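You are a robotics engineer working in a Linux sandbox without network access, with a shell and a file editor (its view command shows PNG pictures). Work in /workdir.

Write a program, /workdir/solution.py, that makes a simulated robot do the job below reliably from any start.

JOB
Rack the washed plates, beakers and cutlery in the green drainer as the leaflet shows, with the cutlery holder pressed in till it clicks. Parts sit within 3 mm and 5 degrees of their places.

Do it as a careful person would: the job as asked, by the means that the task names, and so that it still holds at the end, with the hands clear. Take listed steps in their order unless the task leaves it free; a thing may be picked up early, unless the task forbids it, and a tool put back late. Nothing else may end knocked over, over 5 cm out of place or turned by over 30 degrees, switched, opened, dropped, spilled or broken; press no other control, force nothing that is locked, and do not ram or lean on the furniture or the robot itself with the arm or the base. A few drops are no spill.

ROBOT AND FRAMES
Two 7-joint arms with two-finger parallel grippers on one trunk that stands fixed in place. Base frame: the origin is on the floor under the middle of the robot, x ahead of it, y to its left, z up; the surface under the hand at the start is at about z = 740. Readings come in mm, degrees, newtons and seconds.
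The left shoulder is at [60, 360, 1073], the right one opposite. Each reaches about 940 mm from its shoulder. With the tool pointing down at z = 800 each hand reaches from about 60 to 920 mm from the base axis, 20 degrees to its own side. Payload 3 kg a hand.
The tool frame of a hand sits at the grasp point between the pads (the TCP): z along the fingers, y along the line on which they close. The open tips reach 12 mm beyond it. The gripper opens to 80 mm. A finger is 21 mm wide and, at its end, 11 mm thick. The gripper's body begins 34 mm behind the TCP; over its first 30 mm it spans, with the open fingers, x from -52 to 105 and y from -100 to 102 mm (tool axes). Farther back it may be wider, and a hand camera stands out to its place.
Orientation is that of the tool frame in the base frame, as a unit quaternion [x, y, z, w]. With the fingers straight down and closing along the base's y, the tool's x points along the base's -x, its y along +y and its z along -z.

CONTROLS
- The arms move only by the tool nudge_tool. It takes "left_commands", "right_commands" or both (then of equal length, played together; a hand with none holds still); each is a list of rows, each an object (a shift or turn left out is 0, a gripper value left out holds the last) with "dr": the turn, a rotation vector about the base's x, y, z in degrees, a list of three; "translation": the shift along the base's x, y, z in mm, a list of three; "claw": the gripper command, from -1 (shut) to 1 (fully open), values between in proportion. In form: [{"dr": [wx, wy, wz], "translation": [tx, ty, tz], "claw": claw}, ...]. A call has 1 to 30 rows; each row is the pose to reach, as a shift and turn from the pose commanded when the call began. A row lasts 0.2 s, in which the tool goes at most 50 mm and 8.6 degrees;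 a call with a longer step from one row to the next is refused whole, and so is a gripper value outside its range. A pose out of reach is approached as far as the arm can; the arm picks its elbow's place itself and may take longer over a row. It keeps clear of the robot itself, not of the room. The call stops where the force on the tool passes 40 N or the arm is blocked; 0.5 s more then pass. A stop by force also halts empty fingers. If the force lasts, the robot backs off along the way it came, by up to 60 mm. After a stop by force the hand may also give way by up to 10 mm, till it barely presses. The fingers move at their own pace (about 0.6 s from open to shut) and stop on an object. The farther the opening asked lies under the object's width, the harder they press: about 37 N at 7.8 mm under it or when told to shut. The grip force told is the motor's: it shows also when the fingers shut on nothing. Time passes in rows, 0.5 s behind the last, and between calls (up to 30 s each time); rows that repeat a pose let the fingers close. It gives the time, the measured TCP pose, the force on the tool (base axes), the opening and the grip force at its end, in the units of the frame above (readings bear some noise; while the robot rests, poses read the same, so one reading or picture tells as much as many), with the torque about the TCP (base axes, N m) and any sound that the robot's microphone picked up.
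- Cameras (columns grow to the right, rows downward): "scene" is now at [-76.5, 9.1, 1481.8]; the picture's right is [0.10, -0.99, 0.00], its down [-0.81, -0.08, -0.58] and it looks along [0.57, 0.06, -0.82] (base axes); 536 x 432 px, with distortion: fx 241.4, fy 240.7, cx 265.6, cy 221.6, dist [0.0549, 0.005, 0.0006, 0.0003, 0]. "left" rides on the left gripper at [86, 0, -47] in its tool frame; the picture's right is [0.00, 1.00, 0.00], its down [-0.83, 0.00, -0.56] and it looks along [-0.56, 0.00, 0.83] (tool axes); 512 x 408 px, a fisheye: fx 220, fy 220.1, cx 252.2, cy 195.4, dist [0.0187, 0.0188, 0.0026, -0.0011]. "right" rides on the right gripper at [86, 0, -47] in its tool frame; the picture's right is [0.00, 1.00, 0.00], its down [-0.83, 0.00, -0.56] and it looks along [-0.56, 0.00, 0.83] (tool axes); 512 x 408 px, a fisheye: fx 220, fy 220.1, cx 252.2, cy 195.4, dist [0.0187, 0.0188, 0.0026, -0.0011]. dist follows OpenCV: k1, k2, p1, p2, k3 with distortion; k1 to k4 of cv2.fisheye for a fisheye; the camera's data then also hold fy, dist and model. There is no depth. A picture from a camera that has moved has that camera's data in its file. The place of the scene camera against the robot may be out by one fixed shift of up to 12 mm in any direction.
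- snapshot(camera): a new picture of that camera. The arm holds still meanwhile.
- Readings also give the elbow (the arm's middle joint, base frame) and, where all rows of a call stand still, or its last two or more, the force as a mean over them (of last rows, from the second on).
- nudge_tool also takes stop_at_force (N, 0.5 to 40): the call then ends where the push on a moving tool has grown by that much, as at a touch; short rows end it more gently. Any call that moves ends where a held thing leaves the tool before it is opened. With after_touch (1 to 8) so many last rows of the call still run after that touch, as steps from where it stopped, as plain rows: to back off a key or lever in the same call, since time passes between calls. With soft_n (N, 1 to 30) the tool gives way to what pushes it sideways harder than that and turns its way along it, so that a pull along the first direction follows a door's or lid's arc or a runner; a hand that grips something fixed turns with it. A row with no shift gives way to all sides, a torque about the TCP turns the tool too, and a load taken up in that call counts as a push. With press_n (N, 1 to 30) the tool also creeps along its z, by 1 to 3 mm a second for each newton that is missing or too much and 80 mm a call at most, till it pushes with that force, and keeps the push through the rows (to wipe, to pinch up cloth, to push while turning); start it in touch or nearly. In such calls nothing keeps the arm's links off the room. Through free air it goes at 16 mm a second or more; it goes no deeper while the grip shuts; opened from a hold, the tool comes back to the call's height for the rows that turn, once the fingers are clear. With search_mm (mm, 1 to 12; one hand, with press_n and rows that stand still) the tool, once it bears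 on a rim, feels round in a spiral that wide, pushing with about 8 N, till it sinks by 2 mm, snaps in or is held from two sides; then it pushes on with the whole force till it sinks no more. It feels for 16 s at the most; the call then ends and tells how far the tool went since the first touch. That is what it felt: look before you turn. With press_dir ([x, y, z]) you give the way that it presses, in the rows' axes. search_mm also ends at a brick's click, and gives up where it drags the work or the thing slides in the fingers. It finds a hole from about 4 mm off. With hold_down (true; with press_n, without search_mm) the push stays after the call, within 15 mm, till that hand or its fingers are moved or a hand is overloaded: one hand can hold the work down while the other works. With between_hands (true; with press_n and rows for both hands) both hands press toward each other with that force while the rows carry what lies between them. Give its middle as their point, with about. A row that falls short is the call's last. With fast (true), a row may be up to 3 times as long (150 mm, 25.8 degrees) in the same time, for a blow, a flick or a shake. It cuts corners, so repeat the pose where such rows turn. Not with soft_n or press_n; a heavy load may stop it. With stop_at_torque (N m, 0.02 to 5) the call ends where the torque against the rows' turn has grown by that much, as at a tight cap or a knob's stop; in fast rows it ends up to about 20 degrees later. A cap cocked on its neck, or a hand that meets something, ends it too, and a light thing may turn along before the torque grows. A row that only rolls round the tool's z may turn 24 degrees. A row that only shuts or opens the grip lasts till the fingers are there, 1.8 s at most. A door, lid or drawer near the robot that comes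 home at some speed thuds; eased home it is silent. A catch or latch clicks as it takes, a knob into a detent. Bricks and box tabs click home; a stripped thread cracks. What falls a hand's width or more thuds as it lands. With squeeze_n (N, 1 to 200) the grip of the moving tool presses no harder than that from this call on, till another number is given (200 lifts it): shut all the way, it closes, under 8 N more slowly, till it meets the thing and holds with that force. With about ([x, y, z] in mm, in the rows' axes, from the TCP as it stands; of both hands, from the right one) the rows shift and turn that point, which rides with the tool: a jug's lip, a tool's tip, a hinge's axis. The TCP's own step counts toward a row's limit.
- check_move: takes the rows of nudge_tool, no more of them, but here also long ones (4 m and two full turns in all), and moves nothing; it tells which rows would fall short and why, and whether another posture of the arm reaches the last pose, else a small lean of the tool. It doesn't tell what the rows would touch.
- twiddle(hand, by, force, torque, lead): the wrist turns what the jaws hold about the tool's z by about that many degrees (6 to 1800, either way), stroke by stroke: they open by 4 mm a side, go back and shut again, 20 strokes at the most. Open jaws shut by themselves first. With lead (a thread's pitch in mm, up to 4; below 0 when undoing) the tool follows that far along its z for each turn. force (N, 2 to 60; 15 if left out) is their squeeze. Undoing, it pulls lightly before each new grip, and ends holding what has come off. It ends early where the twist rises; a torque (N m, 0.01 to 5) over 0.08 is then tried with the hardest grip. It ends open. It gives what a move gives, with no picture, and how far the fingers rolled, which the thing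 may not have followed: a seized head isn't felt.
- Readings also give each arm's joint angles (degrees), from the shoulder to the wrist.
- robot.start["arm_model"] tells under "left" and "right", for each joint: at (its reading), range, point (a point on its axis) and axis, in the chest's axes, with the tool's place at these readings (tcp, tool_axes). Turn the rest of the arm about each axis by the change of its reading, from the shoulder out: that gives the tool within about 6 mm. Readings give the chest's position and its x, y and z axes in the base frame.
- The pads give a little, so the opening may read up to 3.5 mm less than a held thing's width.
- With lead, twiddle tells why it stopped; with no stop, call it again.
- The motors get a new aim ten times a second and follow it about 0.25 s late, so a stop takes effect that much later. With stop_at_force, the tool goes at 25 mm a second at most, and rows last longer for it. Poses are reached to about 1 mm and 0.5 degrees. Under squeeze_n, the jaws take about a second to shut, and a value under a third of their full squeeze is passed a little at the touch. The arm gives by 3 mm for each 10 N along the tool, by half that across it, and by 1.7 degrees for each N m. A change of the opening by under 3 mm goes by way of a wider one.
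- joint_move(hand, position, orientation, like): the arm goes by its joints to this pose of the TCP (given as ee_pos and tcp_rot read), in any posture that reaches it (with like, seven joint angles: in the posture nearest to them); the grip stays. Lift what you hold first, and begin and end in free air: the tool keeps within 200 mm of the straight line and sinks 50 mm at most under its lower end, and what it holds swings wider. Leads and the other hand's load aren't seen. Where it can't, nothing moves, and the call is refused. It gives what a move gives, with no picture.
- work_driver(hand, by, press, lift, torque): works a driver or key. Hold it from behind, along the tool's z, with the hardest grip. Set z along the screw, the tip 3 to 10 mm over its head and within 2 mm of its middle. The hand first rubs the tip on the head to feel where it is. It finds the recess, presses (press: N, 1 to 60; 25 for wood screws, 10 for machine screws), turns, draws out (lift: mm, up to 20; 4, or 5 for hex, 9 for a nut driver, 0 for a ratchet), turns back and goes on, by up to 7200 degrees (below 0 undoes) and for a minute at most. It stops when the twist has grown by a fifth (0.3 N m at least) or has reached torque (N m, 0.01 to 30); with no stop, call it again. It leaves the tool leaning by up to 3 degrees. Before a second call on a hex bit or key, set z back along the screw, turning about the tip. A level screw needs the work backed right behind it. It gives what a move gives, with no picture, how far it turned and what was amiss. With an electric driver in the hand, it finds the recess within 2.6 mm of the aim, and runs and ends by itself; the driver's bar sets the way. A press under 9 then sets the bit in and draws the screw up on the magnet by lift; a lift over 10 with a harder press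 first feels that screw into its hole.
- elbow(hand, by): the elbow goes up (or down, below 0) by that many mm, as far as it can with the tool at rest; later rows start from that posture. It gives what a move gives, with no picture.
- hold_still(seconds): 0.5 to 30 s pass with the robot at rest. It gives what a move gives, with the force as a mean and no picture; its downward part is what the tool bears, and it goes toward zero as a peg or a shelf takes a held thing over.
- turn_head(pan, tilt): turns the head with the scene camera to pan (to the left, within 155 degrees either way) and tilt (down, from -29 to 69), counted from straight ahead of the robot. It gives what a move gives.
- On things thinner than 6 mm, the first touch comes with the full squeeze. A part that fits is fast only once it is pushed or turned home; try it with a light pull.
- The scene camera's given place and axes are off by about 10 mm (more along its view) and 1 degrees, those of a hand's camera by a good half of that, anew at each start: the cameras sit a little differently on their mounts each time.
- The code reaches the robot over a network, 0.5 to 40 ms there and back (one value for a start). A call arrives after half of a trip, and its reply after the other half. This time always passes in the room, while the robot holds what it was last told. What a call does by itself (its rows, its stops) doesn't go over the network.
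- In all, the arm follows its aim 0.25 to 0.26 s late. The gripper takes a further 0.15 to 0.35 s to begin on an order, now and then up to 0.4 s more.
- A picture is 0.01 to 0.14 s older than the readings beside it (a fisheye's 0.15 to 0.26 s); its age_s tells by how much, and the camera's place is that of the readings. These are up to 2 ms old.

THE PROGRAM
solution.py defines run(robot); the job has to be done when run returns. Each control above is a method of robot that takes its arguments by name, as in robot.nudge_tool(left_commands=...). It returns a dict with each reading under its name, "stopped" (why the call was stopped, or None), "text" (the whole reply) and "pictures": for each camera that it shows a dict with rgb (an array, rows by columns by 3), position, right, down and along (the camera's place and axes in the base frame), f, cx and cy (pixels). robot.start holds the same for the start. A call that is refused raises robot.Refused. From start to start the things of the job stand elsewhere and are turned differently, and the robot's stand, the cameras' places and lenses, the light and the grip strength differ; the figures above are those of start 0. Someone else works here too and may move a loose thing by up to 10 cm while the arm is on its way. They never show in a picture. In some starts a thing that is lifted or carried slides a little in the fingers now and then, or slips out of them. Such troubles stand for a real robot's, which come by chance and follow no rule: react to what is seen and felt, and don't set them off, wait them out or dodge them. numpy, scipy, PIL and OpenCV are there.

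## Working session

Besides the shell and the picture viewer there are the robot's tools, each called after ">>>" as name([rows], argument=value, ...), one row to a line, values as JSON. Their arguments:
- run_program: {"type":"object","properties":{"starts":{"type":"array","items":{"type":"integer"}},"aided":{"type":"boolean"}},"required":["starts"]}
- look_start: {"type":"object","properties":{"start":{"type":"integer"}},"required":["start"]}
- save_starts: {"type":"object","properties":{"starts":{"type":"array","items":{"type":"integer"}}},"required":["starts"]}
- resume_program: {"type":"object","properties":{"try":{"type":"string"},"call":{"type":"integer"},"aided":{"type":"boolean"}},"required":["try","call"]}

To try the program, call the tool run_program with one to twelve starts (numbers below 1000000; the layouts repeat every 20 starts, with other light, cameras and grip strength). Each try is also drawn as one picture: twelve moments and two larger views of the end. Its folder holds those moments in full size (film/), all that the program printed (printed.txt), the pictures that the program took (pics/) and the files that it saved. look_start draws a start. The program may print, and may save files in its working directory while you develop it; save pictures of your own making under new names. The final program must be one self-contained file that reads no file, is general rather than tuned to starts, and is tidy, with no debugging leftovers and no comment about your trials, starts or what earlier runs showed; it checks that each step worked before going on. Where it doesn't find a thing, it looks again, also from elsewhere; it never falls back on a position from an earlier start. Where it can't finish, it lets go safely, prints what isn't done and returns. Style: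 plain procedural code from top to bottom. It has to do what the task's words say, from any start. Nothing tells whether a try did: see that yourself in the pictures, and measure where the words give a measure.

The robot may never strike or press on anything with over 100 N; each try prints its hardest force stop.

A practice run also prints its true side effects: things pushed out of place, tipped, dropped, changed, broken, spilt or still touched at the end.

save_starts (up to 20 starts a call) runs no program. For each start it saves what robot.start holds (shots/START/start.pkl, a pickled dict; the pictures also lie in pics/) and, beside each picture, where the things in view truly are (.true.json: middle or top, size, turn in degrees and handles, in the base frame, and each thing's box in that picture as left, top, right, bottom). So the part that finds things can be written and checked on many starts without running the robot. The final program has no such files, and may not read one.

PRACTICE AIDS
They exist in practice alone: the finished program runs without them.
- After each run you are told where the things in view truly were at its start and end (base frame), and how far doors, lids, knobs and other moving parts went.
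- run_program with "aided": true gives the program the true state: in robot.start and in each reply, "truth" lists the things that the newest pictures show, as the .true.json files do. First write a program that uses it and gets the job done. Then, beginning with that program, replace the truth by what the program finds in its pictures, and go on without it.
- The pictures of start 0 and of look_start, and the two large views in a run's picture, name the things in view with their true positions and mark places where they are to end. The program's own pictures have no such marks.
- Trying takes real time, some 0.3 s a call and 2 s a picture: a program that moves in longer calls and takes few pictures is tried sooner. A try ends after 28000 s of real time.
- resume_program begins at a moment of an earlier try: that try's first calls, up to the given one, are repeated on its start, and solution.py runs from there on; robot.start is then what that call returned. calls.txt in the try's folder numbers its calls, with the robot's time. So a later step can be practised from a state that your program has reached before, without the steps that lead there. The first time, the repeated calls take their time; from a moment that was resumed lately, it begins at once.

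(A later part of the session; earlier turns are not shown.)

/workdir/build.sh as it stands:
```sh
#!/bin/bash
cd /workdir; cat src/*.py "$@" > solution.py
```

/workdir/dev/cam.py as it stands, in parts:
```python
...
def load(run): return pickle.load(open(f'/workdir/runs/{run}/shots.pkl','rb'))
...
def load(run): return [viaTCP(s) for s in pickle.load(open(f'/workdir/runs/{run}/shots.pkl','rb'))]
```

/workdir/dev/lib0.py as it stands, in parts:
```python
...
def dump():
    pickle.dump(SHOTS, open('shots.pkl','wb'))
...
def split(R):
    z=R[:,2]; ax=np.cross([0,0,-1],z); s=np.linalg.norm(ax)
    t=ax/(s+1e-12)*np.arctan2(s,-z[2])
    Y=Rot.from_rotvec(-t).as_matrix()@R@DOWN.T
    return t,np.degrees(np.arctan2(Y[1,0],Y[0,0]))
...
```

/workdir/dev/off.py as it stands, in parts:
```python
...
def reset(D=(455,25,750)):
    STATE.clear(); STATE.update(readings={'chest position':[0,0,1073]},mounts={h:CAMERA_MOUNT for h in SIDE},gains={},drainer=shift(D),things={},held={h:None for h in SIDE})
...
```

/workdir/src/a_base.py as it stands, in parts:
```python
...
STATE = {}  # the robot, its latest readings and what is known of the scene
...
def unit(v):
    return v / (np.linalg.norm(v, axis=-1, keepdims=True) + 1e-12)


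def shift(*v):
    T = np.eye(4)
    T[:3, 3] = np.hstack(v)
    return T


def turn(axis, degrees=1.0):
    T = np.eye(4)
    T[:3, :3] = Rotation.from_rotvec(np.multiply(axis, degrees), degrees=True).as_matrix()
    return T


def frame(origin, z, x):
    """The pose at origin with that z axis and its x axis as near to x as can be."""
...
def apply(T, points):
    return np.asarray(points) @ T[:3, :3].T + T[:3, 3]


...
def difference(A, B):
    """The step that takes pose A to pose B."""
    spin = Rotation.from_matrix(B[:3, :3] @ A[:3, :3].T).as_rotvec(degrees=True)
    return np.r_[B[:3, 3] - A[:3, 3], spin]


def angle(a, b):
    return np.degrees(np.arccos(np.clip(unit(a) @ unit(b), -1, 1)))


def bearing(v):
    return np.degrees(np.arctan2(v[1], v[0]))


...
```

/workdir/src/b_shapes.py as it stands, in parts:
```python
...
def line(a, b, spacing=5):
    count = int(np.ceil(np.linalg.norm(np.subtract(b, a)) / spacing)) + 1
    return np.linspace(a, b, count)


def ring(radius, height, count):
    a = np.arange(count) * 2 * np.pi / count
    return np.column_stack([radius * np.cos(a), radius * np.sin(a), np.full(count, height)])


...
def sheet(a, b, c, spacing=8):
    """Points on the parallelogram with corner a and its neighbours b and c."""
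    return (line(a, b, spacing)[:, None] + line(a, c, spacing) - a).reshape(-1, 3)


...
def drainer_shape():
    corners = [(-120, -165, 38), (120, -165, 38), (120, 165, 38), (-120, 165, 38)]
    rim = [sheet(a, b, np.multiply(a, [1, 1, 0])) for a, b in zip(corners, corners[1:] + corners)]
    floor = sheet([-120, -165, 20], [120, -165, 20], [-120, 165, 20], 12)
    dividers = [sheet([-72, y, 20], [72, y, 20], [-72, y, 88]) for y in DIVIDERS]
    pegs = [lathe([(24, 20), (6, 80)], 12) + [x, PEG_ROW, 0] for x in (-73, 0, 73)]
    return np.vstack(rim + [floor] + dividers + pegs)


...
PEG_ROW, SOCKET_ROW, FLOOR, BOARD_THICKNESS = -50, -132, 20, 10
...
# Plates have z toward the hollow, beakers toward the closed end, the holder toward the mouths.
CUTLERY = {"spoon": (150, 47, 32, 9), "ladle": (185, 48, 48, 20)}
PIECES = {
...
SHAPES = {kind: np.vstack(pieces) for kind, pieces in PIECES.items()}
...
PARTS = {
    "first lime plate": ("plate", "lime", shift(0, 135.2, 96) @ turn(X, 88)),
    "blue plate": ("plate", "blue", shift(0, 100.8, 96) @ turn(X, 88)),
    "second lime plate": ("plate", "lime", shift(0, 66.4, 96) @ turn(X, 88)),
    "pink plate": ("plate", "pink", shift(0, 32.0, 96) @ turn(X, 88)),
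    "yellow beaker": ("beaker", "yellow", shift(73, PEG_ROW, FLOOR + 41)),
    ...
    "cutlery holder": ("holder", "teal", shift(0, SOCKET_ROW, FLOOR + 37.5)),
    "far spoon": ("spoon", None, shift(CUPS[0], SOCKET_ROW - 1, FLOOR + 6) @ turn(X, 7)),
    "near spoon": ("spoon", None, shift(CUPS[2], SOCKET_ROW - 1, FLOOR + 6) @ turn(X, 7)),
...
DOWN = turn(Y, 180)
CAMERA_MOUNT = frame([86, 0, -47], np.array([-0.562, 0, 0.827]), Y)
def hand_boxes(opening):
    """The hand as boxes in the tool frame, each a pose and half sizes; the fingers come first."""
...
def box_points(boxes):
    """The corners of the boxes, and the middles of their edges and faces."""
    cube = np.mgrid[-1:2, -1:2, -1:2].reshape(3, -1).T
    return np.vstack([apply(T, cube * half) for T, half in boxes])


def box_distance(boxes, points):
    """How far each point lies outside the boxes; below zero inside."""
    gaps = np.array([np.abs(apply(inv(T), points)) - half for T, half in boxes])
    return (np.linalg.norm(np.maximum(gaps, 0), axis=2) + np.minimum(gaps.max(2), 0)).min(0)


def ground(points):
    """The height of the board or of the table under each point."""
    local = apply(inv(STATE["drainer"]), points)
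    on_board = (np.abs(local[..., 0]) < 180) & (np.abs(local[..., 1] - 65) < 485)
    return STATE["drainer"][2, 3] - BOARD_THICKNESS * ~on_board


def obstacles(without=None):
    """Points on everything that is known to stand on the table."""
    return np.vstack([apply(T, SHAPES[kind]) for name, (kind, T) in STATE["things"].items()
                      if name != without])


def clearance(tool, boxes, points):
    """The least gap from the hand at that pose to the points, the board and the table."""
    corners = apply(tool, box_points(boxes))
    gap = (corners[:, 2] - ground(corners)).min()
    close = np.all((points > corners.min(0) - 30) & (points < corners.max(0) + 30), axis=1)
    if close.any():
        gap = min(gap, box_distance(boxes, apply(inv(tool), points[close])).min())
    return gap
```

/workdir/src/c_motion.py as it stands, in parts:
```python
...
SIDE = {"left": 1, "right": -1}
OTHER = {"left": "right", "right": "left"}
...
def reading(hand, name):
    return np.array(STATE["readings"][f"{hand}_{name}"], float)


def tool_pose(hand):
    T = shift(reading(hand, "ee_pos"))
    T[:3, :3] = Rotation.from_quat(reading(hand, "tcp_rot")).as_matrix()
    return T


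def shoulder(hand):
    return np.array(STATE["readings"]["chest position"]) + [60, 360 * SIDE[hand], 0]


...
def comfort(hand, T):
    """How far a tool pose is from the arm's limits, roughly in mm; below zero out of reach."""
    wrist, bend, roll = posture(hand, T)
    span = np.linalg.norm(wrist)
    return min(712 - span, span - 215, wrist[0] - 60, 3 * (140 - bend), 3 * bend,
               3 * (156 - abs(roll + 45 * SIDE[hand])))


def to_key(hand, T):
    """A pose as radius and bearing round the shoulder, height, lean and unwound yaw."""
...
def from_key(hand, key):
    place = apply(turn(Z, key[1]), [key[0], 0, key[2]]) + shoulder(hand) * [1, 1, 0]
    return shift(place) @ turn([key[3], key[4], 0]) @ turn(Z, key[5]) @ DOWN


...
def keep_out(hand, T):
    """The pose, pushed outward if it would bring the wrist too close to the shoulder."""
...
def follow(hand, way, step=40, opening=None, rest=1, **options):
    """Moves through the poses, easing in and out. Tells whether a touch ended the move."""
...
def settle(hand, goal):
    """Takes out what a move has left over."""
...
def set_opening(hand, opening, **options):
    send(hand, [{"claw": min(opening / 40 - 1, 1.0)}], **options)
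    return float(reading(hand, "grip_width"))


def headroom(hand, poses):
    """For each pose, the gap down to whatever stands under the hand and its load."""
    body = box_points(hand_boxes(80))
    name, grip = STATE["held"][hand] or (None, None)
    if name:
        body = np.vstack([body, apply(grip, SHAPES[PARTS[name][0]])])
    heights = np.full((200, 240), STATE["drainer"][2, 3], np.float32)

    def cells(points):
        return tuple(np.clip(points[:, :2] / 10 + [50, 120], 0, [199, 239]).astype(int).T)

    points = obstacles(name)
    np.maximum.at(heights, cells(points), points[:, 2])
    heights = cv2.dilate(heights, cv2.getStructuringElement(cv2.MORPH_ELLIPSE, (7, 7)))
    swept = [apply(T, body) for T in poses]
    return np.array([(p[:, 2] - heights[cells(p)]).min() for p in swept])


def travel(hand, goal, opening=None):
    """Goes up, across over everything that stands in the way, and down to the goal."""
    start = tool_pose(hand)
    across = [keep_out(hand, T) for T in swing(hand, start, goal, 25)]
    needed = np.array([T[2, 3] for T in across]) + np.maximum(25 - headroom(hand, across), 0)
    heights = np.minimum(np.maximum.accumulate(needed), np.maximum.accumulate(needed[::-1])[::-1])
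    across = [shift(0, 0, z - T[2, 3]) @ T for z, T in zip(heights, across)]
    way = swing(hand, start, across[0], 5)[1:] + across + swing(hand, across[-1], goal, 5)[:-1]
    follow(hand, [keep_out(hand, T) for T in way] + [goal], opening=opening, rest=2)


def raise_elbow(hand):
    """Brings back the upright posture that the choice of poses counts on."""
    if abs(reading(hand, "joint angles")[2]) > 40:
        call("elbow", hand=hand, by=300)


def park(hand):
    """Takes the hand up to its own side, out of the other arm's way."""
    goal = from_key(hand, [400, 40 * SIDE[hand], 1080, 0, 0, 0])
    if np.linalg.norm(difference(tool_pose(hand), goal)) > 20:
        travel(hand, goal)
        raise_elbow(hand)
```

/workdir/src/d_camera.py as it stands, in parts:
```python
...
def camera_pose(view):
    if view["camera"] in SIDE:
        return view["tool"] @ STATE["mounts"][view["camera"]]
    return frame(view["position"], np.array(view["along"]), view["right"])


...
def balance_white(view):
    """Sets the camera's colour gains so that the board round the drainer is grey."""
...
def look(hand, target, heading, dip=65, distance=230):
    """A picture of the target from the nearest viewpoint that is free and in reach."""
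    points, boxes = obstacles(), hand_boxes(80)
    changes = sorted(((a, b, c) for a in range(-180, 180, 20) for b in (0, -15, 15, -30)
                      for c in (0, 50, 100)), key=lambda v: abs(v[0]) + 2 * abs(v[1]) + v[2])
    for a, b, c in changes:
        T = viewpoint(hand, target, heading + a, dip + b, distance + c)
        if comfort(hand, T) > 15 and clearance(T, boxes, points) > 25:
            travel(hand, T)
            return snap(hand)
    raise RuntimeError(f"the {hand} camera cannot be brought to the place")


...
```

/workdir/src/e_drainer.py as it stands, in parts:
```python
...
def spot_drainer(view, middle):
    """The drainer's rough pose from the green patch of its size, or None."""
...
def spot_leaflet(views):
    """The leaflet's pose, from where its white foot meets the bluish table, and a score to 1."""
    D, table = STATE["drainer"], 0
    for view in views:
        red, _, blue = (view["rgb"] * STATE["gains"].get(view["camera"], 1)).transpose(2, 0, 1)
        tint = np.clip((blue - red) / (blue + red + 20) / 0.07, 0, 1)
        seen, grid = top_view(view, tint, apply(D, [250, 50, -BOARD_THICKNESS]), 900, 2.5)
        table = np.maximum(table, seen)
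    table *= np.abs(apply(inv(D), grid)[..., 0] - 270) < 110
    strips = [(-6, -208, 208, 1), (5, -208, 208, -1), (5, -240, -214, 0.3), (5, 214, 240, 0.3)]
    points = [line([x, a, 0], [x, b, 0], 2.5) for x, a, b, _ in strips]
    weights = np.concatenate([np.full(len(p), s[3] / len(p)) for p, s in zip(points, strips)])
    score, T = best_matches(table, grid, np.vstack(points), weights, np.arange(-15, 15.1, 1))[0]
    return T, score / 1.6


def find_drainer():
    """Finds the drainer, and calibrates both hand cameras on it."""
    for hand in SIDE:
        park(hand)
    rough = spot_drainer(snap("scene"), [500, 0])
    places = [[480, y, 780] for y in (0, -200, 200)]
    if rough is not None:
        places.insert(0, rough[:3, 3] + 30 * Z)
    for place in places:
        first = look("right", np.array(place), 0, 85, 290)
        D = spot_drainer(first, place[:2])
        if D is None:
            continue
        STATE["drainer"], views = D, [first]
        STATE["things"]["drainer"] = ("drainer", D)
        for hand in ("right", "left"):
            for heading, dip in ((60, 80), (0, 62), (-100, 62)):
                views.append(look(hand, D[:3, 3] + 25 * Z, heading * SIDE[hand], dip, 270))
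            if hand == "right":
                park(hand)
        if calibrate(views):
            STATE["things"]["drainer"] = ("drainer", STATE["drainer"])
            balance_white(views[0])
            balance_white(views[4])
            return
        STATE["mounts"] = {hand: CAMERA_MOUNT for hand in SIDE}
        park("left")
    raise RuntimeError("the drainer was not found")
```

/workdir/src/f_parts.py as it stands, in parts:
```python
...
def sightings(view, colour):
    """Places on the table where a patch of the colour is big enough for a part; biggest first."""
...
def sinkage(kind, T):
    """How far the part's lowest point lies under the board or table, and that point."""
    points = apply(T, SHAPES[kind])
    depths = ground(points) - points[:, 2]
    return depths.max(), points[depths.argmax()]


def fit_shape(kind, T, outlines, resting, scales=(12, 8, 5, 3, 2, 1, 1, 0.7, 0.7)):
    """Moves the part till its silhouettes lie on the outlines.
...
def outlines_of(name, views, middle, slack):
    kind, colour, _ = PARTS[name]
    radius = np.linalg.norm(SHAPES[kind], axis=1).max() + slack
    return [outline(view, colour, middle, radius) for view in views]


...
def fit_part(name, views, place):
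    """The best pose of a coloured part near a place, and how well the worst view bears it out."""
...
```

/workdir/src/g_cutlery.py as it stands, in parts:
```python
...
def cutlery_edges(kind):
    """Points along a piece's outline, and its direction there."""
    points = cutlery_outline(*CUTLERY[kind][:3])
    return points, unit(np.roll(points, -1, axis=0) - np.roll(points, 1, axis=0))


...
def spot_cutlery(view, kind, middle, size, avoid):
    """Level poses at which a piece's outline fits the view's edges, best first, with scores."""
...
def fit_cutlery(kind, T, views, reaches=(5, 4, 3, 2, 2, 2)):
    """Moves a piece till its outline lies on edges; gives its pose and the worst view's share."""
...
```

View /workdir/dev/v/s.png

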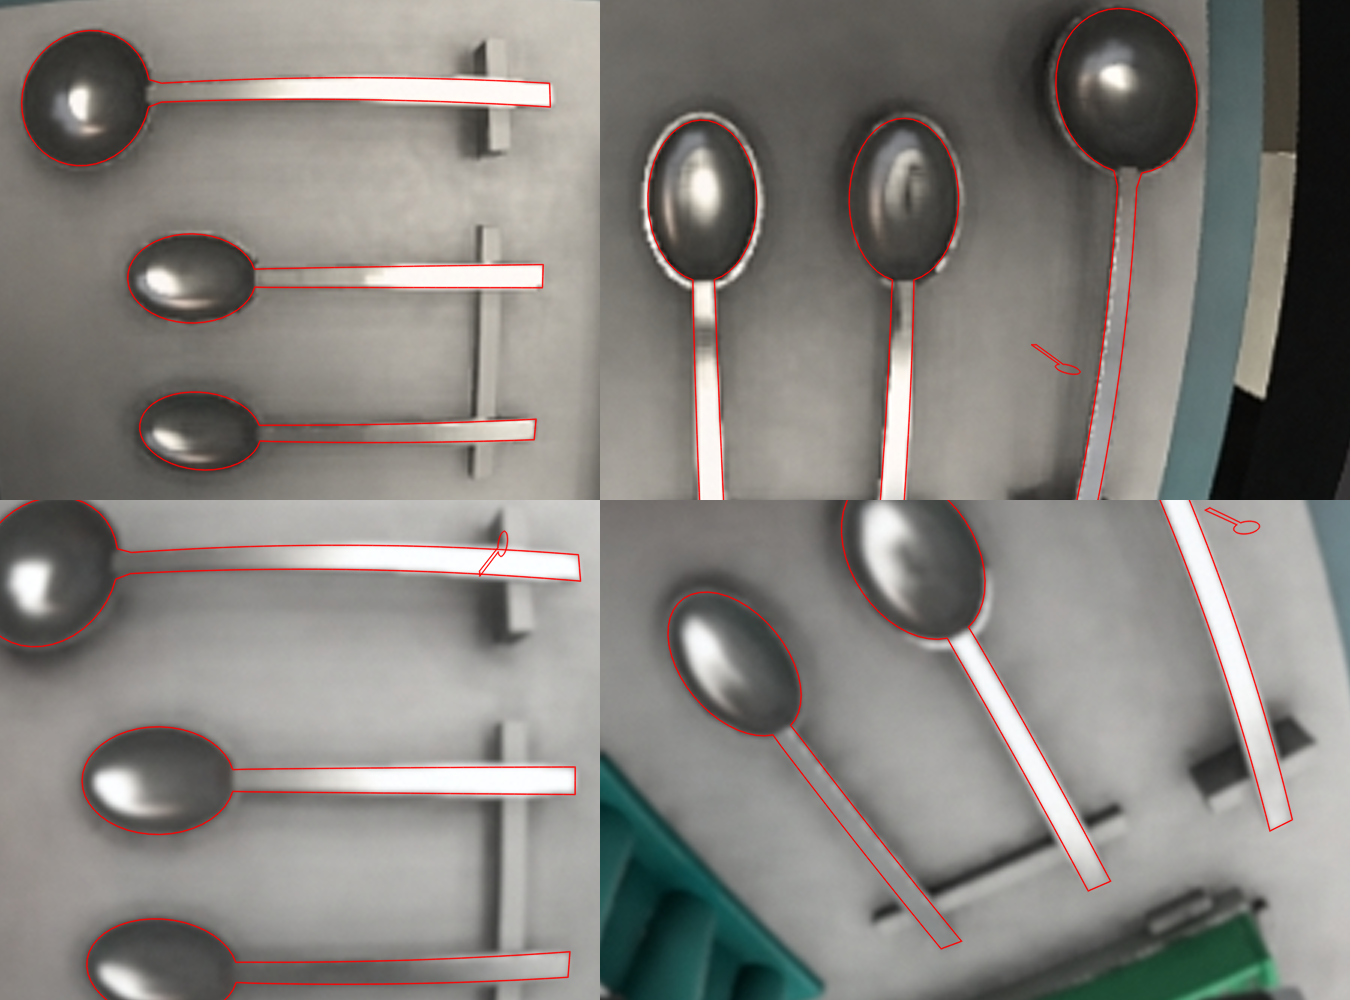

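```bash
cd /workdir; python - <<'E'
p='src/b_shapes.py'; s=open(p).read()
s=s.replace('CUTLERY = {"spoon": (150, 47, 32, 9), "ladle": (185, 48, 48, 20)}','CUTLERY = {"spoon": (149, 45.5, 31, 9), "ladle": (184, 46.5, 46.5, 20)}')
s=s.replace('''    return np.vstack(rim + [floor] + dividers + pegs)''','''    rests = [line([-92, -225, 7], [5, -225, 7]), line([-157, -226, 19], [-113, -226, 19])]
    return np.vstack(rim + [floor] + dividers + pegs + rests)''')
for a,b in (('135.2','135.7'),('100.8','101.3'),('66.4','66.9'),('32.0','32.5')): s=s.replace(f'shift(0, {a}, 96) @ turn(X, 88)',f'shift(0, {b}, 96) @ turn(X, 88.5)')
s=s.replace('turn(X, 7))','turn(X, 8))')
a=s.index('def clearance')
s=s[:a]+'''def clearance(tool, boxes, points):
    """The least gap from the boxes, with the tool at that pose, to the points; 30 at the most."""
    corners = apply(tool, box_points(boxes))
    close = np.all((points > corners.min(0) - 30) & (points < corners.max(0) + 30), axis=1)
    return box_distance(boxes, apply(inv(tool), points[close])).min(initial=30)


def height_over_ground(tool, boxes):
    corners = apply(tool, box_points(boxes))
    return (corners[:, 2] - ground(corners)).min()

'''
open(p,'w').write(s)
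p='src/e_drainer.py'; s=open(p).read()
s=s.replace("strips = [(-6, -208, 208, 1), (5, -208, 208, -1), (5, -240, -214, 0.3), (5, 214, 240, 0.3)]","strips = [(-2, -208, 208, 1), (9, -208, 208, -1), (9, -240, -214, 0.3), (9, 214, 240, 0.3)]")
s=s.replace('''            balance_white(views[0])
            balance_white(views[4])
            return
''','''            for view in (scene, views[0], views[4]):
                balance_white(view)
            return scene, views
''').replace('''    rough = spot_drainer(snap("scene"), [500, 0])''','''    scene = snap("scene")
    rough = spot_drainer(scene, [500, 0])''')
s+='''

def find_leaflet(views):
    """Notes the leaflet as a thing to keep clear of."""
    T, score = spot_leaflet(views)
    for y in (0, 200):
        if score < 0.5:
            views = views + [look("left", apply(STATE["drainer"], [230, y, 0]), 0, 55, 380)]
            T, score = spot_leaflet(views)
    STATE["things"]["leaflet"] = ("leaflet", T)
'''
open(p,'w').write(s)
p='src/c_motion.py'; s=open(p).read()
s=s.replace('''heights = np.full((200, 240), STATE["drainer"][2, 3], np.float32)''','''heights = np.full((200, 240), STATE["drainer"][2, 3] + 85, np.float32)''')
s=s.replace('''"""For each pose, the gap down to whatever stands under the hand and its load."""''','''"""For each pose, the gap down to what stands or may stand under the hand and its load."""''')
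s=s.replace('''    name, grip = STATE["held"][hand] or (None, None)
    if name:
        body = np.vstack([body, apply(grip, SHAPES[PARTS[name][0]])])
''','''    load = STATE["held"][hand]
    if load:
        body = np.vstack([body, apply(load["pose"], SHAPES[PARTS[load["name"]][0]])])
''').replace("points = obstacles(name)\n    np.maximum","points = obstacles()\n    np.maximum")
s=s.replace('''def park(hand):''','''def rest_pose(hand):
    return from_key(hand, [400, 40 * SIDE[hand], 1080, 0, 0, 0])


def park(hand):''').replace('''    goal = from_key(hand, [400, 40 * SIDE[hand], 1080, 0, 0, 0])
    if np.linalg.norm(difference(tool_pose(hand), goal)) > 20:
        travel(hand, goal)
        raise_elbow(hand)
''','''    if np.linalg.norm(difference(tool_pose(hand), rest_pose(hand))) > 20:
        travel(hand, rest_pose(hand))


def is_free(hand, tool, opening, points, margin):
    """Whether the hand can take that pose, clear of the points and the ground."""
    boxes = hand_boxes(opening)
    return (comfort(hand, tool) > 0 and height_over_ground(tool, boxes[:6]) > 0.5
            and height_over_ground(tool, boxes[6:]) > min(margin, 5)
            and clearance(tool, boxes, points) > margin)
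''')
s=s.replace('''    """Goes up, across over everything that stands in the way, and down to the goal."""
''','''    """Goes up, across over everything that stands in the way, and down to the goal."""
    if np.linalg.norm(difference(goal, rest_pose(hand))) > 1:
        park(OTHER[hand])
''')
s=s.replace("+ [goal], opening=opening, rest=2)\n","+ [goal], opening=opening, rest=2)\n    raise_elbow(hand)\n")
open(p,'w').write(s)
p='src/d_camera.py'; s=open(p).read()
s=s.replace("    points, boxes = obstacles(), hand_boxes(80)\n","    points = obstacles()\n").replace("if comfort(hand, T) > 15 and clearance(T, boxes, points) > 25:","if comfort(hand, T) > 15 and is_free(hand, T, 80, points, 25):")
open(p,'w').write(s)
p='src/e_drainer.py'; s=open(p).read()
s=s.replace('''            if hand == "right":
                park(hand)
''','').replace('''        park("left")
    raise''','    raise')
open(p,'w').write(s)
E
cat > src/h_find.py <<'E'

# ---------------------------------------------------------------- finding a part

def middle_of(kind, T):
    return apply(T, CUTLERY[kind][0] / 2 * Z) if kind in CUTLERY else T[:3, 3]


def remember(name, T):
    STATE["things"][name] = (PARTS[name][0], T)
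    STATE["last seen"][name] = middle_of(PARTS[name][0], T)


def twins(name):
    """The poses of the other known parts that look like this one."""
    return [T for other, (_, T) in STATE["things"].items()
            if other != name and PARTS.get(other, ())[:2] == PARTS[name][:2]]


def refit(name, T, views, resting=True):
    """Fits a part to the views, from a pose close by; gives its pose and the worst view's share."""
    kind = PARTS[name][0]
    if kind in CUTLERY:
        return fit_cutlery(kind, T, views)
    T, shares = fit_shape(kind, T, outlines_of(name, views, T[:3, 3], 20), resting)
    return T, shares.min()


def candidates(name, view):
    """Places at which the view may show a coloured part, its known twin left out."""
    eye = camera_pose(view)[:3, 3]
    return [place for place in sightings(view, PARTS[name][1]) if all(
        np.linalg.norm(np.cross(unit(place - eye), T[:3, 3] - eye)) > 50 for T in twins(name))]


def recognise(name, view, near):
    """The part's pose if the view shows it close to a place, else None."""
    kind = PARTS[name][0]
    if kind in CUTLERY:
        others = [apply(T, cutlery_edges(k)[0]) for other, (k, T) in STATE["things"].items()
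                  if k in CUTLERY and other != name]
        score, T = spot_cutlery(view, kind, near, 432, others)[0]
        return T if score > 0.42 else None
    for place in sorted(candidates(name, view), key=lambda p: np.linalg.norm(p - near))[:2]:
        if np.linalg.norm(place - near) < 220:
            T, share = fit_part(name, [view], place)
            if share > 0.5 and abs(sinkage(kind, T)[0] + 40) < 50:
                return T
    return None


def note_neighbours(view, near, without=None):
    """Brings the poses of the loose coloured parts round a place up to date."""
    for name, (kind, colour, _) in PARTS.items():
        if not colour or name == without or name in STATE["racked"]:
            continue
        if name in STATE["things"]:
            old = STATE["things"][name][1]
            if np.linalg.norm(old[:2, 3] - near[:2]) > 330:
                continue
            T, share = refit(name, old, [view])
            if share > 0.5 and np.linalg.norm(T[:3, 3] - old[:3, 3]) < 8:
                continue
        T = recognise(name, view, near)
        if T is not None:
            remember(name, T)


def nearer_hand(place):
    return "left" if place[1] > 100 else "right"


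def places_to_look(name):
    """Where the part was seen last, where the head sees it, and then all over the table."""
    if name in STATE["last seen"]:
        yield STATE["last seen"][name]
    if PARTS[name][1]:
        for hand in SIDE:
            park(hand)
        yield from candidates(name, snap("scene"))[:2]
    sweep = [(-60, -290), (0, -60), (110, -290), (0, -470), (210, -430), (220, -130), (0, 130),
             (0, 330), (0, 520), (200, 420)]
    for x, y in sweep[::-1] if PARTS[name][0] == "plate" else sweep:
        yield apply(STATE["drainer"], [x, y, 20])


def find(name):
    """Looks at the part from close by and notes it and its neighbours. Gives the view."""
    kind = PARTS[name][0]
    STATE["things"].pop(name, None)
    for place in places_to_look(name):
        hand = nearer_hand(place)
        for _ in range(3):
            view = look(hand, place, bearing(place - shoulder(hand)), 85 if kind in CUTLERY else 75)
            T = recognise(name, view, place)
            if T is None:
                break
            remember(name, T)
            if np.linalg.norm(middle_of(kind, T)[:2] - place[:2]) < 90:
                note_neighbours(view, middle_of(kind, T), name)
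                return view
            place = middle_of(kind, T)
    raise RuntimeError("it was not found")
E
cat > src/i_plan.py <<'E'

# ---------------------------------------------------------------- choosing a grasp and a place

# A plate that is pinched by its wall hangs in the tool frame like this.
HANGING_PLATE = frame([0, -15, 60.5], np.array([0, -0.934, -0.358]), X)
HALF_TURN = turn(Z, 180)


def grasp(cost, tool, opening, width, release, squeeze=200, hanging=None):
    """A way to hold a part: the tool in the part's frame, and the part in the tool's afterward."""
    return {"cost": cost, "tool": tool, "opening": opening, "width": width, "release": release,
            "squeeze": squeeze, "pivots": hanging is not None,
            "pose": inv(tool) if hanging is None else hanging}


def plate_grasps(T):
    """A flat plate is pinched across its wall and swings upright; a steep one as it stands."""
    for spin in range(0, 360, 15):
        for flip, cost in ((np.eye(4), 0), (HALF_TURN, 15)):
            if T[2, 2] > 0.6:
                for lean in (0, 12):
                    tool = shift(0, 37, -9.3) @ turn(X, -lean) @ DOWN @ shift(0, 22, -12)
                    yield grasp(cost + abs(lean - PLATE_LEAN), turn(Z, spin) @ tool @ flip, 44, 31, 22, 15,
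                                flip @ HANGING_PLATE)
            elif T[2, 2] > -0.8:
                yield grasp(cost, turn(Z, spin) @ inv(HANGING_PLATE) @ flip, 26, 5, 22)


def beaker_grasps(T):
    """Over the closed end; or else across the side, the tool at an angle to the axis."""
    for spin in range(0, 360, 15):
        for height in (27, 33):
            yield grasp(2 * (height - 27), turn(Z, spin) @ shift(0, 0, height) @ DOWN, 70, 47, 56)
        for slant in (30, 45, 60, 75, 90, 110, 130, 150):
            for height in (24, 12, 0, -14, -28):
                for side in (1, -1):
                    tool = turn(Z, spin) @ shift(0, 0, height) @ turn(Y, side * slant) @ DOWN
                    yield grasp(40 + abs(slant - 55) / 3 + abs(height - 14) / 2, tool, 74,
                                52 - height / 7, 68)


def holder_grasps(T):
    """Round the middle cup; a holder on its side is taken with a finger in each end cup."""
    for spin in (0, 180):
        for flip in (np.eye(4), HALF_TURN):
            if T[2, 2] > 0.7:
                yield grasp(0, turn(Z, spin) @ shift(0, 0, 29) @ DOWN @ flip, 56, 31, 42)
            for slant in (41, 45, 50):
                tool = turn(Z, spin + 90) @ shift(0, 0, 37.5 - SCOOP) @ turn(Y, slant) @ DOWN
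                yield grasp(slant, tool @ shift(-10.5, 0, -12) @ flip, 76, 64, 76, 12)


def cutlery_grasps(kind, T):
    """At the neck, leaning toward the bowl, to stand it up; or straight down, to shift it."""
    length, bowl = CUTLERY[kind][:2]
    up = np.sign(T[2, 1]) * Y
    for slant, cost in ((28, 0), (24, 8), (32, 10), (20, 16), (0, 40)):
        toward = -np.cos(np.radians(slant)) * up - np.sin(np.radians(slant)) * Z
        for along in (length - bowl - 14, 60)[:1 + (slant == 0)]:
            for side in (Z, -Z)[:1 + (slant == 0)]:
                tool = frame(along * Z, toward, side)
                gap = height_over_ground(T @ tool, hand_boxes(24)[:2])
                yield grasp(cost + (along == 60) * 5, shift(max(1.5 - gap, 0) * up) @ tool, 24, 7, 24, CUTLERY_SQUEEZE)


def grasps_of(kind, T):
    if kind in CUTLERY:
        return cutlery_grasps(kind, T)
    return {"plate": plate_grasps, "beaker": beaker_grasps, "holder": holder_grasps}[kind](T)


def backed(tool, distance):
    return tool @ shift(0, 0, -distance)


def hover_pose(hand, tool):
    return keep_out(hand, backed(tool, 60))


def can_take(hand, name, T, way, margin):
    tool, points = T @ way["tool"], obstacles(name)
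    own = apply(T, SHAPES[PARTS[name][0]])
    return (all(is_free(hand, pose, way["opening"], points, margin)
                for pose in (tool, keep_out(hand, backed(tool, 30)), hover_pose(hand, tool)))
            and clearance(tool, hand_boxes(way["opening"])[6:], own) > 3)


def rack_places(name, hold):
    """The part's place in the drainer, in each turn that the leaflet leaves free, best first."""
    kind, _, place = PARTS[name]
    place = STATE["drainer"] @ place
    if kind in CUTLERY:
        return [shift(0, 0, drop) @ place for drop in range(1, 20, 3)]
    if kind == "holder" and hold["pose"][2, 2] > -0.9:
        return []
    poses = [place @ turn(Z, spin) for spin in range(0, 360, 180 if kind == "holder" else 5)]
    if kind == "holder":
        return poses
    askew = [abs((T @ inv(hold["pose"]))[1, 0 if kind == "plate" else 1]) for T in poses]
    if kind == "plate":
        return [min((T for T in poses if (T @ inv(hold["pose"]))[2, 2] < 0),
                    key=lambda T: abs((T @ inv(hold["pose"]))[2, 0]))]
    return [poses[i] for i in np.argsort(askew)[:18]]


def free_spots(name, near, radius):
    """Level places on the board or table with nothing within the radius, nearest first."""
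    D, points = STATE["drainer"], obstacles(name)[::2, :2]
    spots = apply(D, sheet([-130, -500, 0], [270, -500, 0], [-130, 520, 0], 25))
    spots[:, 2] = ground(spots)
    spots = spots[np.argsort(np.linalg.norm(spots[:, :2] - near[:2], axis=1))]
    return [spot for spot in spots[:260] if np.ptp(ground(spot + ring(radius, 0, 12))) < 1
            and np.linalg.norm(points - spot[:2], axis=1).min() > radius + 12]


def resting(kind, T, spot):
    """The pose T moved so that the part stands on the ground at the spot."""
    T = shift(spot - middle_of(kind, T)) @ T
    return shift(0, 0, sinkage(kind, T)[0]) @ T


def upright_places(name, hold, near):
    """Where a beaker or the holder can be stood up for a better grasp."""
    kind = PARTS[name][0]
    if kind not in ("beaker", "holder"):
        return
    lowest = apply(inv(hold["pose"]), box_points(hand_boxes(80)))[:, 2].min()
    if lowest > SHAPES[kind][:, 2].min() - BOARD_THICKNESS + 3:
        for spot in free_spots(name, near, 36 if kind == "beaker" else 66)[:40]:
            poses = [resting(kind, turn(Z, yaw), spot) for yaw in range(0, 360, 30)]
            yield from sorted(poses, key=lambda T: -max(
                comfort(hand, T @ inv(hold["pose"])) for hand in SIDE))[:6]


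def lying_places(name, hold, near):
    """Where a part can be laid down, turned the way from which it is best taken again."""
    kind = PARTS[name][0]
    if kind in CUTLERY:
        hollow_up = hold["pose"][2, 1] < 0
        T = turn(X, 90) @ turn(Z, 0 if hollow_up else 180)
        for x, y in ((-15, -290), (-43, -290), (15, -290), (45, -290), (75, -290), (105, -290)):
            place = resting(kind, T, apply(STATE["drainer"], [x, y, 0]))
            others = np.vstack([apply(pose, SHAPES[k]) for other, (k, pose) in STATE["things"].items()
                                if other not in (name, "drainer")])
            if clearance(place, [(shift(0, 0, 100), (26, 30, 100))], others) > 6:
                yield place
    elif kind == "beaker":
        tool = inv(hold["pose"])
        T = inv(frame(np.zeros(3), -tool[:3, 2] * [1, 1, 0], Z))
        for spot in free_spots(name, near, 52)[:40]:
            toward = bearing(shoulder(nearer_hand(spot)) - spot)
            for yaw in (0, 30, -30, 60, -60):
                yield resting(kind, turn(Z, toward + yaw) @ turn(Y, 4) @ T, spot)


def choose_place(hand, name, hold, places, margin):
    """The first of the places to which that hand can bring the part."""
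    points = obstacles(name)
    for place in places:
        tool = place @ inv(hold["pose"])
        if (is_free(hand, tool, hold["release"], points, margin)
                and all(is_free(hand, keep_out(hand, pose), hold["release"], points, margin)
                        for pose in (backed(tool, 40), shift(0, 0, 70) @ tool))):
            return place
    return None


def choose_grasp(name):
    """The hand and grasp that bring the part to its place, or else a step nearer to it."""
    kind, T = STATE["things"][name]
    if kind in ("plate", "beaker") and abs(T[2, 2]) < 0.9:
        T = frame(T[:3, 3], T[:3, 2], Z)
        remember(name, T)
    options = []
    for way in grasps_of(kind, T):
        tool = T @ way["tool"]
        if tool[2, 2] < -0.55 and abs(tool[2, 1]) < 0.5:
            for hand in SIDE:
                ease = comfort(hand, tool)
                if ease > 0:
                    turning = abs(to_key(hand, tool)[5] - to_key(hand, tool_pose(hand))[5])
                    options.append((way["cost"] + max(60 - ease, 0) / 2 + turning / 15
                                    + 60 * abs(tool[2, 1]) * (kind == "beaker")
                                    + 30 * (hand != nearer_hand(T[:3, 3])), hand, way))
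    options.sort(key=lambda option: option[0])
    for places in (lambda way: rack_places(name, way),
                   lambda way: upright_places(name, way, T[:3, 3]),
                   lambda way: lying_places(name, way, T[:3, 3])):
        for margin in (8, 2.5):
            for _, hand, way in options[:60]:
                if (can_take(hand, name, T, way, margin)
                        and choose_place(hand, name, way, places(way), 2.5) is not None):
                    return hand, way
    raise RuntimeError("there is no way to take it")


PLATE_LEAN = 0
SCOOP = 6
CUTLERY_SQUEEZE = 15
E
cat > src/j_skills.py <<'E'

# ---------------------------------------------------------------- taking and placing

def take(name):
    """Finds the part, grips it and lifts it. Gives the hand."""
    kind = PARTS[name][0]
    first = find(name)
    hand, way = choose_grasp(name)
    T = STATE["things"][name][1]
    travel(hand, hover_pose(hand, T @ way["tool"]), way["opening"])
    seen, share = refit(name, T, [first, snap(hand)])
    if share < 0.35 or np.linalg.norm(middle_of(kind, seen) - middle_of(kind, T)) > 12:
        raise RuntimeError("it is no longer where it was")
    remember(name, seen)
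    if kind in CUTLERY:
        seen = frame(seen[:3, 3], seen[:3, 2], T[:3, 0])
        way = min(grasps_of(kind, seen), key=lambda new: np.abs(new["tool"] - way["tool"]).sum())
    tool = seen @ way["tool"]
    if follow(hand, [backed(tool, 30)], stop_at_force=5):
        raise RuntimeError("the hand met something")
    settle(hand, backed(tool, 30))
    follow(hand, [backed(tool, -1.5 * way["pivots"])], step=6, stop_at_force=3)
    if np.linalg.norm(tool_pose(hand)[:3, 3] - tool[:3, 3]) > 4:
        raise RuntimeError("the hand met something")
    hold = dict(way, name=name)
    if not way["pivots"]:
        hold["pose"] = inv(tool_pose(hand)) @ seen
    width = set_opening(hand, 0, squeeze_n=way["squeeze"])
    if abs(width - way["width"]) > 3 + way["width"] / 6:
        raise RuntimeError(f"the fingers closed to {width:.0f} mm")
    del STATE["things"][name]
    STATE["held"][hand] = hold
    inward = unit((seen[:3, 3] - tool[:3, 3]) * [1, 1, 0]) * way["pivots"]
    lift = [(0, 15), (10, 60), (35, 110), (45, 150)] if way["pivots"] else [(0, 15), (0, 70)]
    follow(hand, [shift(0, 0, lift[0][1]) @ tool]
           + [keep_out(hand, shift(side * inward + up * Z) @ tool) for side, up in lift[1:]], step=15)
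    if way["pivots"]:
        set_opening(hand, 0, squeeze_n=200)
    check_grip(hand)
    return hand


def check_grip(hand):
    if reading(hand, "grip_width") < 0.8:
        STATE["held"][hand] = None
        raise RuntimeError("it slipped out of the fingers")


def measure_in_hand(hand):
    """Notes how the part really lies in the fingers."""
    check_grip(hand)
    hold, tool, view = STATE["held"][hand], tool_pose(hand), snap(hand)
    if PARTS[hold["name"]][0] in CUTLERY:
        return
    T, share = refit(hold["name"], tool @ hold["pose"], [view], resting=False)
    T, share = refit(hold["name"], T, [view], resting=False)
    if share < 0.3:
        raise RuntimeError("it cannot be made out in the fingers")
    hold["pose"] = inv(tool) @ T


def destination(hand):
    """Where the held part goes next, and whether that is its place in the drainer."""
    hold = STATE["held"][hand]
    name, near = hold["name"], STATE["last seen"][hold["name"]]
    for racks, places in ((True, rack_places(name, hold)), (False, upright_places(name, hold, near)),
                          (False, lying_places(name, hold, near))):
        place = choose_place(hand, name, hold, places, 2)
        if place is not None:
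            return place, racks
    raise RuntimeError("there is no way to put it down")


def press_home(hand):
    """Presses the holder into its socket till it clicks."""
    reply = call("nudge_tool", **{hand + "_commands": [{}] * 5}, press_n=25, search_mm=3)
    if "snap" not in reply["text"] and "click" not in reply["text"]:
        raise RuntimeError("it did not click")


def let_go(hand):
    """Opens the fingers and draws them away along their own direction."""
    hold, tool = STATE["held"][hand], tool_pose(hand)
    set_opening(hand, hold["release"])
    STATE["held"][hand] = None
    remember(hold["name"], tool @ hold["pose"])
    follow(hand, [backed(tool, 20), hover_pose(hand, tool)], step=15, rest=2)


def put(hand):
    """Brings the held part to its destination and lets go. Tells whether that was the drainer."""
    hold = STATE["held"][hand]
    kind = PARTS[hold["name"]][0]
    for _ in range(3):
        place, racks = destination(hand)
        rise = {"plate": 165, "beaker": 95, "holder": 40}.get(kind, 90) if racks else 40
        above = keep_out(hand, shift(0, 0, rise) @ place @ inv(hold["pose"]))
        travel(hand, above)
        measure_in_hand(hand)
        place, racks = destination(hand)
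        tool = place @ inv(hold["pose"])
        if np.linalg.norm(difference(above, shift(0, 0, rise) @ tool)) < 50:
            break
    else:
        raise RuntimeError("it keeps shifting in the fingers")
    entry = {"plate": 78, "beaker": 66, "holder": 20}.get(kind, 76) if racks else 15
    aside = STATE["drainer"][:3, 1] * 4 * (kind == "plate")
    follow(hand, [keep_out(hand, shift(aside + rise * Z) @ tool), shift(aside + entry * Z) @ tool],
           step=15)
    settle(hand, shift(aside + entry * Z) @ tool)
    way = [shift(aside + 52 * Z) @ tool, shift(38 * Z) @ tool] if kind == "plate" else []
    beyond = 0 if racks and kind in CUTLERY else 5
    follow(hand, way + [shift(0, 0, -beyond) @ tool], step=5, stop_at_force=3)
    check_grip(hand)
    if tool_pose(hand)[2, 3] - tool[2, 3] > (12 if kind == "holder" or not racks else 5):
        raise RuntimeError("it does not go down")
    if racks and kind == "holder":
        press_home(hand)
    let_go(hand)
    return racks


def misfit(name, T):
    """How far a part is from its place, in mm and degrees."""
    kind, _, place = PARTS[name]
    place = STATE["drainer"] @ place
    if kind in ("plate", "beaker"):
        return np.linalg.norm(T[:3, 3] - place[:3, 3]), angle(T[:3, 2], place[:3, 2])
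    turns = [np.linalg.norm(difference(T @ flip, place)[3:])
             for flip in (np.eye(4), HALF_TURN)[:1 + (kind == "holder")]]
    return np.linalg.norm(T[:3, 3] - place[:3, 3]), min(turns)


def sits_right(hand, name):
    view = snap(hand)
    if PARTS[name][0] in CUTLERY:
        remember(name, STATE["drainer"] @ PARTS[name][2])
        return True
    T, share = refit(name, STATE["things"][name][1], [view], resting=False)
    remember(name, T)
    off, askew = misfit(name, T)
    print("sits", name, round(off, 1), round(askew, 1), round(share, 2))
    return off < 6 and askew < 6


def recover():
    """Draws the hands away from whatever they touch, after a step has gone wrong."""
    for hand in SIDE:
        tool = tool_pose(hand)
        if tool[2, 3] > STATE["drainer"][2, 3] + 260:
            continue
        if STATE["held"][hand]:
            follow(hand, [keep_out(hand, shift(0, 0, 80) @ tool)], step=15)
        else:
            set_opening(hand, max(reading(hand, "grip_width") + 6, 24))
            follow(hand, [backed(tool, 20), hover_pose(hand, tool)], step=15)


def rack(name):
    """Gets one part into its place. Tells whether it sits there."""
    for _ in range(7):
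        try:
            hand = next((hand for hand in SIDE if STATE["held"][hand]), None) or take(name)
            if put(hand) and sits_right(hand, name):
                STATE["racked"].add(name)
                return True
        except RuntimeError as trouble:
            print(f"{name}: {trouble}")
            recover()
    return False


def survey():
    """Finds the drainer, the leaflet and, roughly, the parts."""
    scene, views = find_drainer()
    find_leaflet(views)
    D = STATE["drainer"]
    for name, (kind, colour, _) in PARTS.items():
        if colour:
            seen = [place for place in sightings(scene, colour) if all(
                np.linalg.norm(place - other) > 30 for other in STATE["last seen"].values())]
            if seen:
                STATE["last seen"][name] = seen[0]
    for name in ("ladle", "far spoon", "near spoon"):
        T = recognise(name, views[0], apply(D, [-60, -290, 0]))
        if T is not None:
            remember(name, T)


def run(robot):
    STATE.update(robot=robot, readings=dict(robot.start), drainer=shift(450, 0, 750), things={},
                 gains={}, racked=set(), held={hand: None for hand in SIDE},
                 mounts={hand: CAMERA_MOUNT for hand in SIDE})
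    STATE["last seen"] = {}
    survey()
    for name in PARTS:
        if not rack(name):
            break
    for hand in SIDE:
        park(hand)
E
cat > dev/hook.py <<'E'


# ---- dev hook
import pickle, sys, time as _time
VIEWS = []; TRUTH = {}; LOG = []
_call, _snap, _run, _rack, _mih, _cg, _letgo, _survey = call, snap, run, rack, measure_in_hand, choose_grasp, let_go, survey
np.set_printoptions(precision=1, suppress=True, linewidth=170)
TN={'plate':'small plate','beaker':'beaker','holder':'cutlery holder','spoon':'rice spoon','ladle':'small ladle'}
def truth_of(kind, p):
    t=[t for t in TRUTH.get('now') or [] if t['name']==TN[kind]]
    return min(t,key=lambda t:np.linalg.norm(t['centre']-p)) if t else None
def call(control, **a):
    r = _call(control, **a)
    if r.get('truth') is not None: TRUTH['now'] = r['truth']
    known=('stops so far','clock','left_','right_','chest','head','left joints allow','right joints allow','taken')
    for l in r['text'].split('\n'):
        if l.strip() and not l.startswith(known) and 'as much as was asked' not in l: print('   >>', len(LOG)+1, control, l[:150])
    f = sys._getframe(1); names=[]
    while f and f.f_code.co_name != 'run': names.append(f.f_code.co_name); f = f.f_back
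    R = STATE['readings']
    LOG.append(dict(control=control, where='<'.join(names), tag=TRUTH.get('tag'), held={h: v and dict(v) for h, v in STATE['held'].items()}, truth=TRUTH.get('now'), rd={k: v for k, v in R.items() if k not in ('pictures', 'truth', 'arm_model')}))
    return r
def snap(camera):
    v = _snap(camera)
    f = sys._getframe(1); tag = f.f_code.co_name + '<' + f.f_back.f_code.co_name
    VIEWS.append(dict(v, tag=TRUTH.get('tag', '') + ' ' + tag, call=len(LOG), truth=TRUTH.get('now'), mounts=dict(STATE['mounts']), drainer=STATE['drainer'], gains=dict(STATE['gains']), things=dict(STATE['things']), held={h: v and dict(v) for h, v in STATE['held'].items()}, clock=STATE['readings']['clock'], state=pickle.dumps({k: v for k, v in STATE.items() if k not in ('robot', 'readings')})))
    return v
def survey():
    _survey(); D = STATE['drainer']
    print('drainer', D[:3, 3], round(bearing(D[:3, 0]), 2), [difference(CAMERA_MOUNT, STATE['mounts'][h])[:3] for h in SIDE], 'leaflet', STATE['things']['leaflet'][1][:2, 3])
def rack(name):
    TRUTH['tag'] = name; print(f"== {name} call {len(LOG)} t {STATE['readings']['clock']:.0f}")
    pickle.dump({k: v for k, v in STATE.items() if k not in ('robot', 'readings')}, open(f'state_{len(LOG)}.pkl', 'wb'))
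    return _rack(name)
def choose_grasp(name):
    t0 = _time.time(); hand, way = _cg(name); kind, T = STATE['things'][name]; tool = T @ way['tool']
    print(f"   grasp {hand} at {middle_of(kind, T)} tilt {angle(T[:3, 2], Z):.0f}/{bearing(T[:3, 2]):.0f} tool {to_key(hand, tool)[3:]} cost {way['cost']:.0f} comfort {comfort(hand, tool):.0f} {_time.time() - t0:.1f}s")
    return hand, way
def measure_in_hand(hand):
    hold = STATE['held'][hand]; old = hold['pose']; kind = PARTS[hold['name']][0]; _mih(hand); T = tool_pose(hand) @ hold['pose']; t = truth_of(kind, middle_of(kind, T))
    print(f"   hand: shift {hold['pose'][:3, 3] - old[:3, 3]} turn {angle(old[:3, 2], hold['pose'][:3, 2]):.1f} w {reading(hand, 'grip_width')}", t and f"err {middle_of(kind, T) - t['centre']} tilt {angle(T[:3, 2], Z):.1f}/{t['tilt']}" or '')
def run(robot):
    t0 = _time.time()
    try: _run(robot)
    finally:
        pickle.dump(VIEWS, open('views.pkl', 'wb')); pickle.dump(LOG, open('log.pkl', 'wb')); print('real', round(_time.time() - t0))
E
./build.sh dev/hook.py
cat >> dev/off.py <<'E'
def world(s):
    """STATE from the truth of layout s (orientation of tilted things guessed)"""
    T={}
    for c in ('scene','left','right'):
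        for t in json.load(open(f'/workdir/shots/{s}/pics/000_{c}.true.json'))['things']: T[(t['name'],tuple(t['centre']))]=t
    g=lambda n:[t for t in T.values() if t['name']==n]
    reset(g('dish drainer')[0]['centre'][:2]+[750]); STATE.update(racked=set()); STATE['last seen']={}
    for h in SIDE:
        P=rest_pose(h); STATE['readings'][h+'_ee_pos']=P[:3,3]; STATE['readings'][h+'_tcp_rot']=Rotation.from_matrix(P[:3,:3]).as_quat()
    STATE['things']['drainer']=('drainer',STATE['drainer']); L=g('drainer leaflet')[0]
    STATE['things']['leaflet']=('leaflet',shift(L['centre'][:2],740)@turn(Z,L['yaw']+90)@shift(-96.5,0,0))
    return g
E
cat > dev/plantest.py <<'E'
exec(open('/workdir/dev/off.py').read())
rng=np.random.default_rng(int(sys.argv[2]) if len(sys.argv)>2 else 0)
for s in eval(sys.argv[1]):
    g=world(s); left={k:g(n) for k,n in TN.items()}
    for name,(kind,_,_) in PARTS.items():
        t=left[kind].pop(0)
        if kind in CUTLERY: T=shift(t['centre'][:2],750+CUTLERY[kind][3])@turn(X,90)@shift(0,0,-CUTLERY[kind][0]/2)
        elif kind=='holder': T=shift(t['centre'])@turn(Z,t['yaw']+90 if t['tilt']<45 else rng.uniform(0,360))@turn(X,t['tilt'])
        else: T=shift(t['centre'])@turn(Z,rng.uniform(0,360) if t['tilt']!=53 else 90)@turn(X,t['tilt'])
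        if kind=='holder' and t['tilt']>45: T=shift(0,0,sinkage(kind,T)[0])@T
        remember(name,T)
    out=[]
    for name,(kind,_,place) in PARTS.items():
        for k in range(4):
            t0=time.time()
            try: hand,way=choose_grasp(name)
            except RuntimeError as e: out.append(f'{name}:FAIL({time.time()-t0:.0f}s)'); break
            T=STATE['things'].pop(name)[1]; STATE['held'][hand]=dict(way,name=name); P,racks=destination(hand); STATE['held'][hand]=None
            out.append(f"{kind[0]}{hand[0].upper()}{way['cost']:.0f}/{comfort(hand,T@way['tool']):.0f}/{comfort(hand,P@inv(way['pose'])):.0f}"+('' if racks else '>')+(f'({time.time()-t0:.0f}s)' if time.time()-t0>1.5 else '')+(f"d{P[2,3]-776:.0f}" if racks and kind in CUTLERY else ''))
            remember(name,P)
            if racks: break
        remember(name,STATE['drainer']@place)
    print(s,' '.join(out),flush=True)
E
timeout 550 python dev/plantest.py "range(20)"
```

```text
0 pL0/51/147 pL0/62/152 pL0/50/157 pL12/60/160 bR0/25/88(3s) bR0/82/85>(14s) bR0/85/85>(10s) bR0/85/85>(9s) bR0/85/85>(8s) bR0/87/97>(14s) bR0/97/97>(12s) bR0/97/97>(13s) bR0/97/97>(10s) hR0/51/62 sR0/82/172d7 sR0/63/177d7 lR0/10/168d7
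1 pL0/25/153 pL0/100/159 pL0/70/165 pL0/46/172 bR0/105/111 bR0/73/70>(9s) bR0/70/70>(11s) bR0/70/70>(12s) bR0/70/70>(10s) bR0/65/84>(6s) bR0/84/84>(7s) bR0/84/84>(7s) bR0/84/84>(7s) hR0/53/81 sR0/89/134d7 sR0/85/171d7 lR0/83/162d7
2 pL0/17/141 pL0/73/146 pL0/61/152 pL12/68/157 bR48/193/106 bR0/98/102>(8s) bR0/102/102>(8s) bR0/102/102>(8s) bR0/102/102>(8s) bR0/88/119>(8s) bR0/119/119>(7s) bR0/119/119>(7s) bR0/119/119>(7s) hR0/71/78 sR0/80/134d7 sR0/78/161d7 lR0/55/153d7
3 pL0/8/141 pL0/74/146 pL0/58/152 pL0/21/157 bR0/70/107(2s) bR0/103/101>(9s) bR0/101/101>(10s) bR0/101/101>(12s) bR0/101/101>(11s) bR0/122/116>(8s) bR0/116/116>(9s) bR0/116/116>(9s) bR0/116/116>(9s) hR0/64/78 sR0/80/134d7 sR0/78/161d7 lR0/55/153d7
4 pL0/25/149 pL0/84/154 pL0/65/160 pL12/64/166 bR0/49/98(2s) bR0/28/30>(10s) bR0/30/30>(9s) bR0/30/30>(9s) bR0/30/30>(9s) bR0/102/101>(8s) bR0/101/101>(9s) bR0/101/101>(8s) bR0/101/101>(8s) hR0/85/71 sR0/85/168d7 sR0/82/174d7 lR0/46/166d7
5 pL0/45/166 pL0/63/167 pL0/58/163 pL0/51/160 bR73/57/63>(3s) bR59/99/83>(4s) bR59/99/83>(4s) bR59/99/83>(3s) bR0/58/56>(10s) bR0/56/56>(10s) bR0/56/56>(10s) bR0/56/56>(10s) bR0/103/101>(8s) bR0/101/101>(8s) bR0/101/101>(8s) bR0/101/101>(8s) hR0/64/61 sR0/95/192d7 sR0/90/197d7 lR0/51/188d7
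6 pL0/7/141 pL0/85/146 pL0/59/152 pL12/75/157 bR52/73/198 bR47/84/71>(6s) bR47/63/200>(4s) bR0/40/40>(8s) bR0/40/40>(8s) bR0/118/113>(8s) bR0/113/113>(9s) bR0/113/113>(9s) bR0/113/113>(12s) hR0/71/78 sR0/80/134d7 sR0/78/161d7 lR0/55/153d7
```

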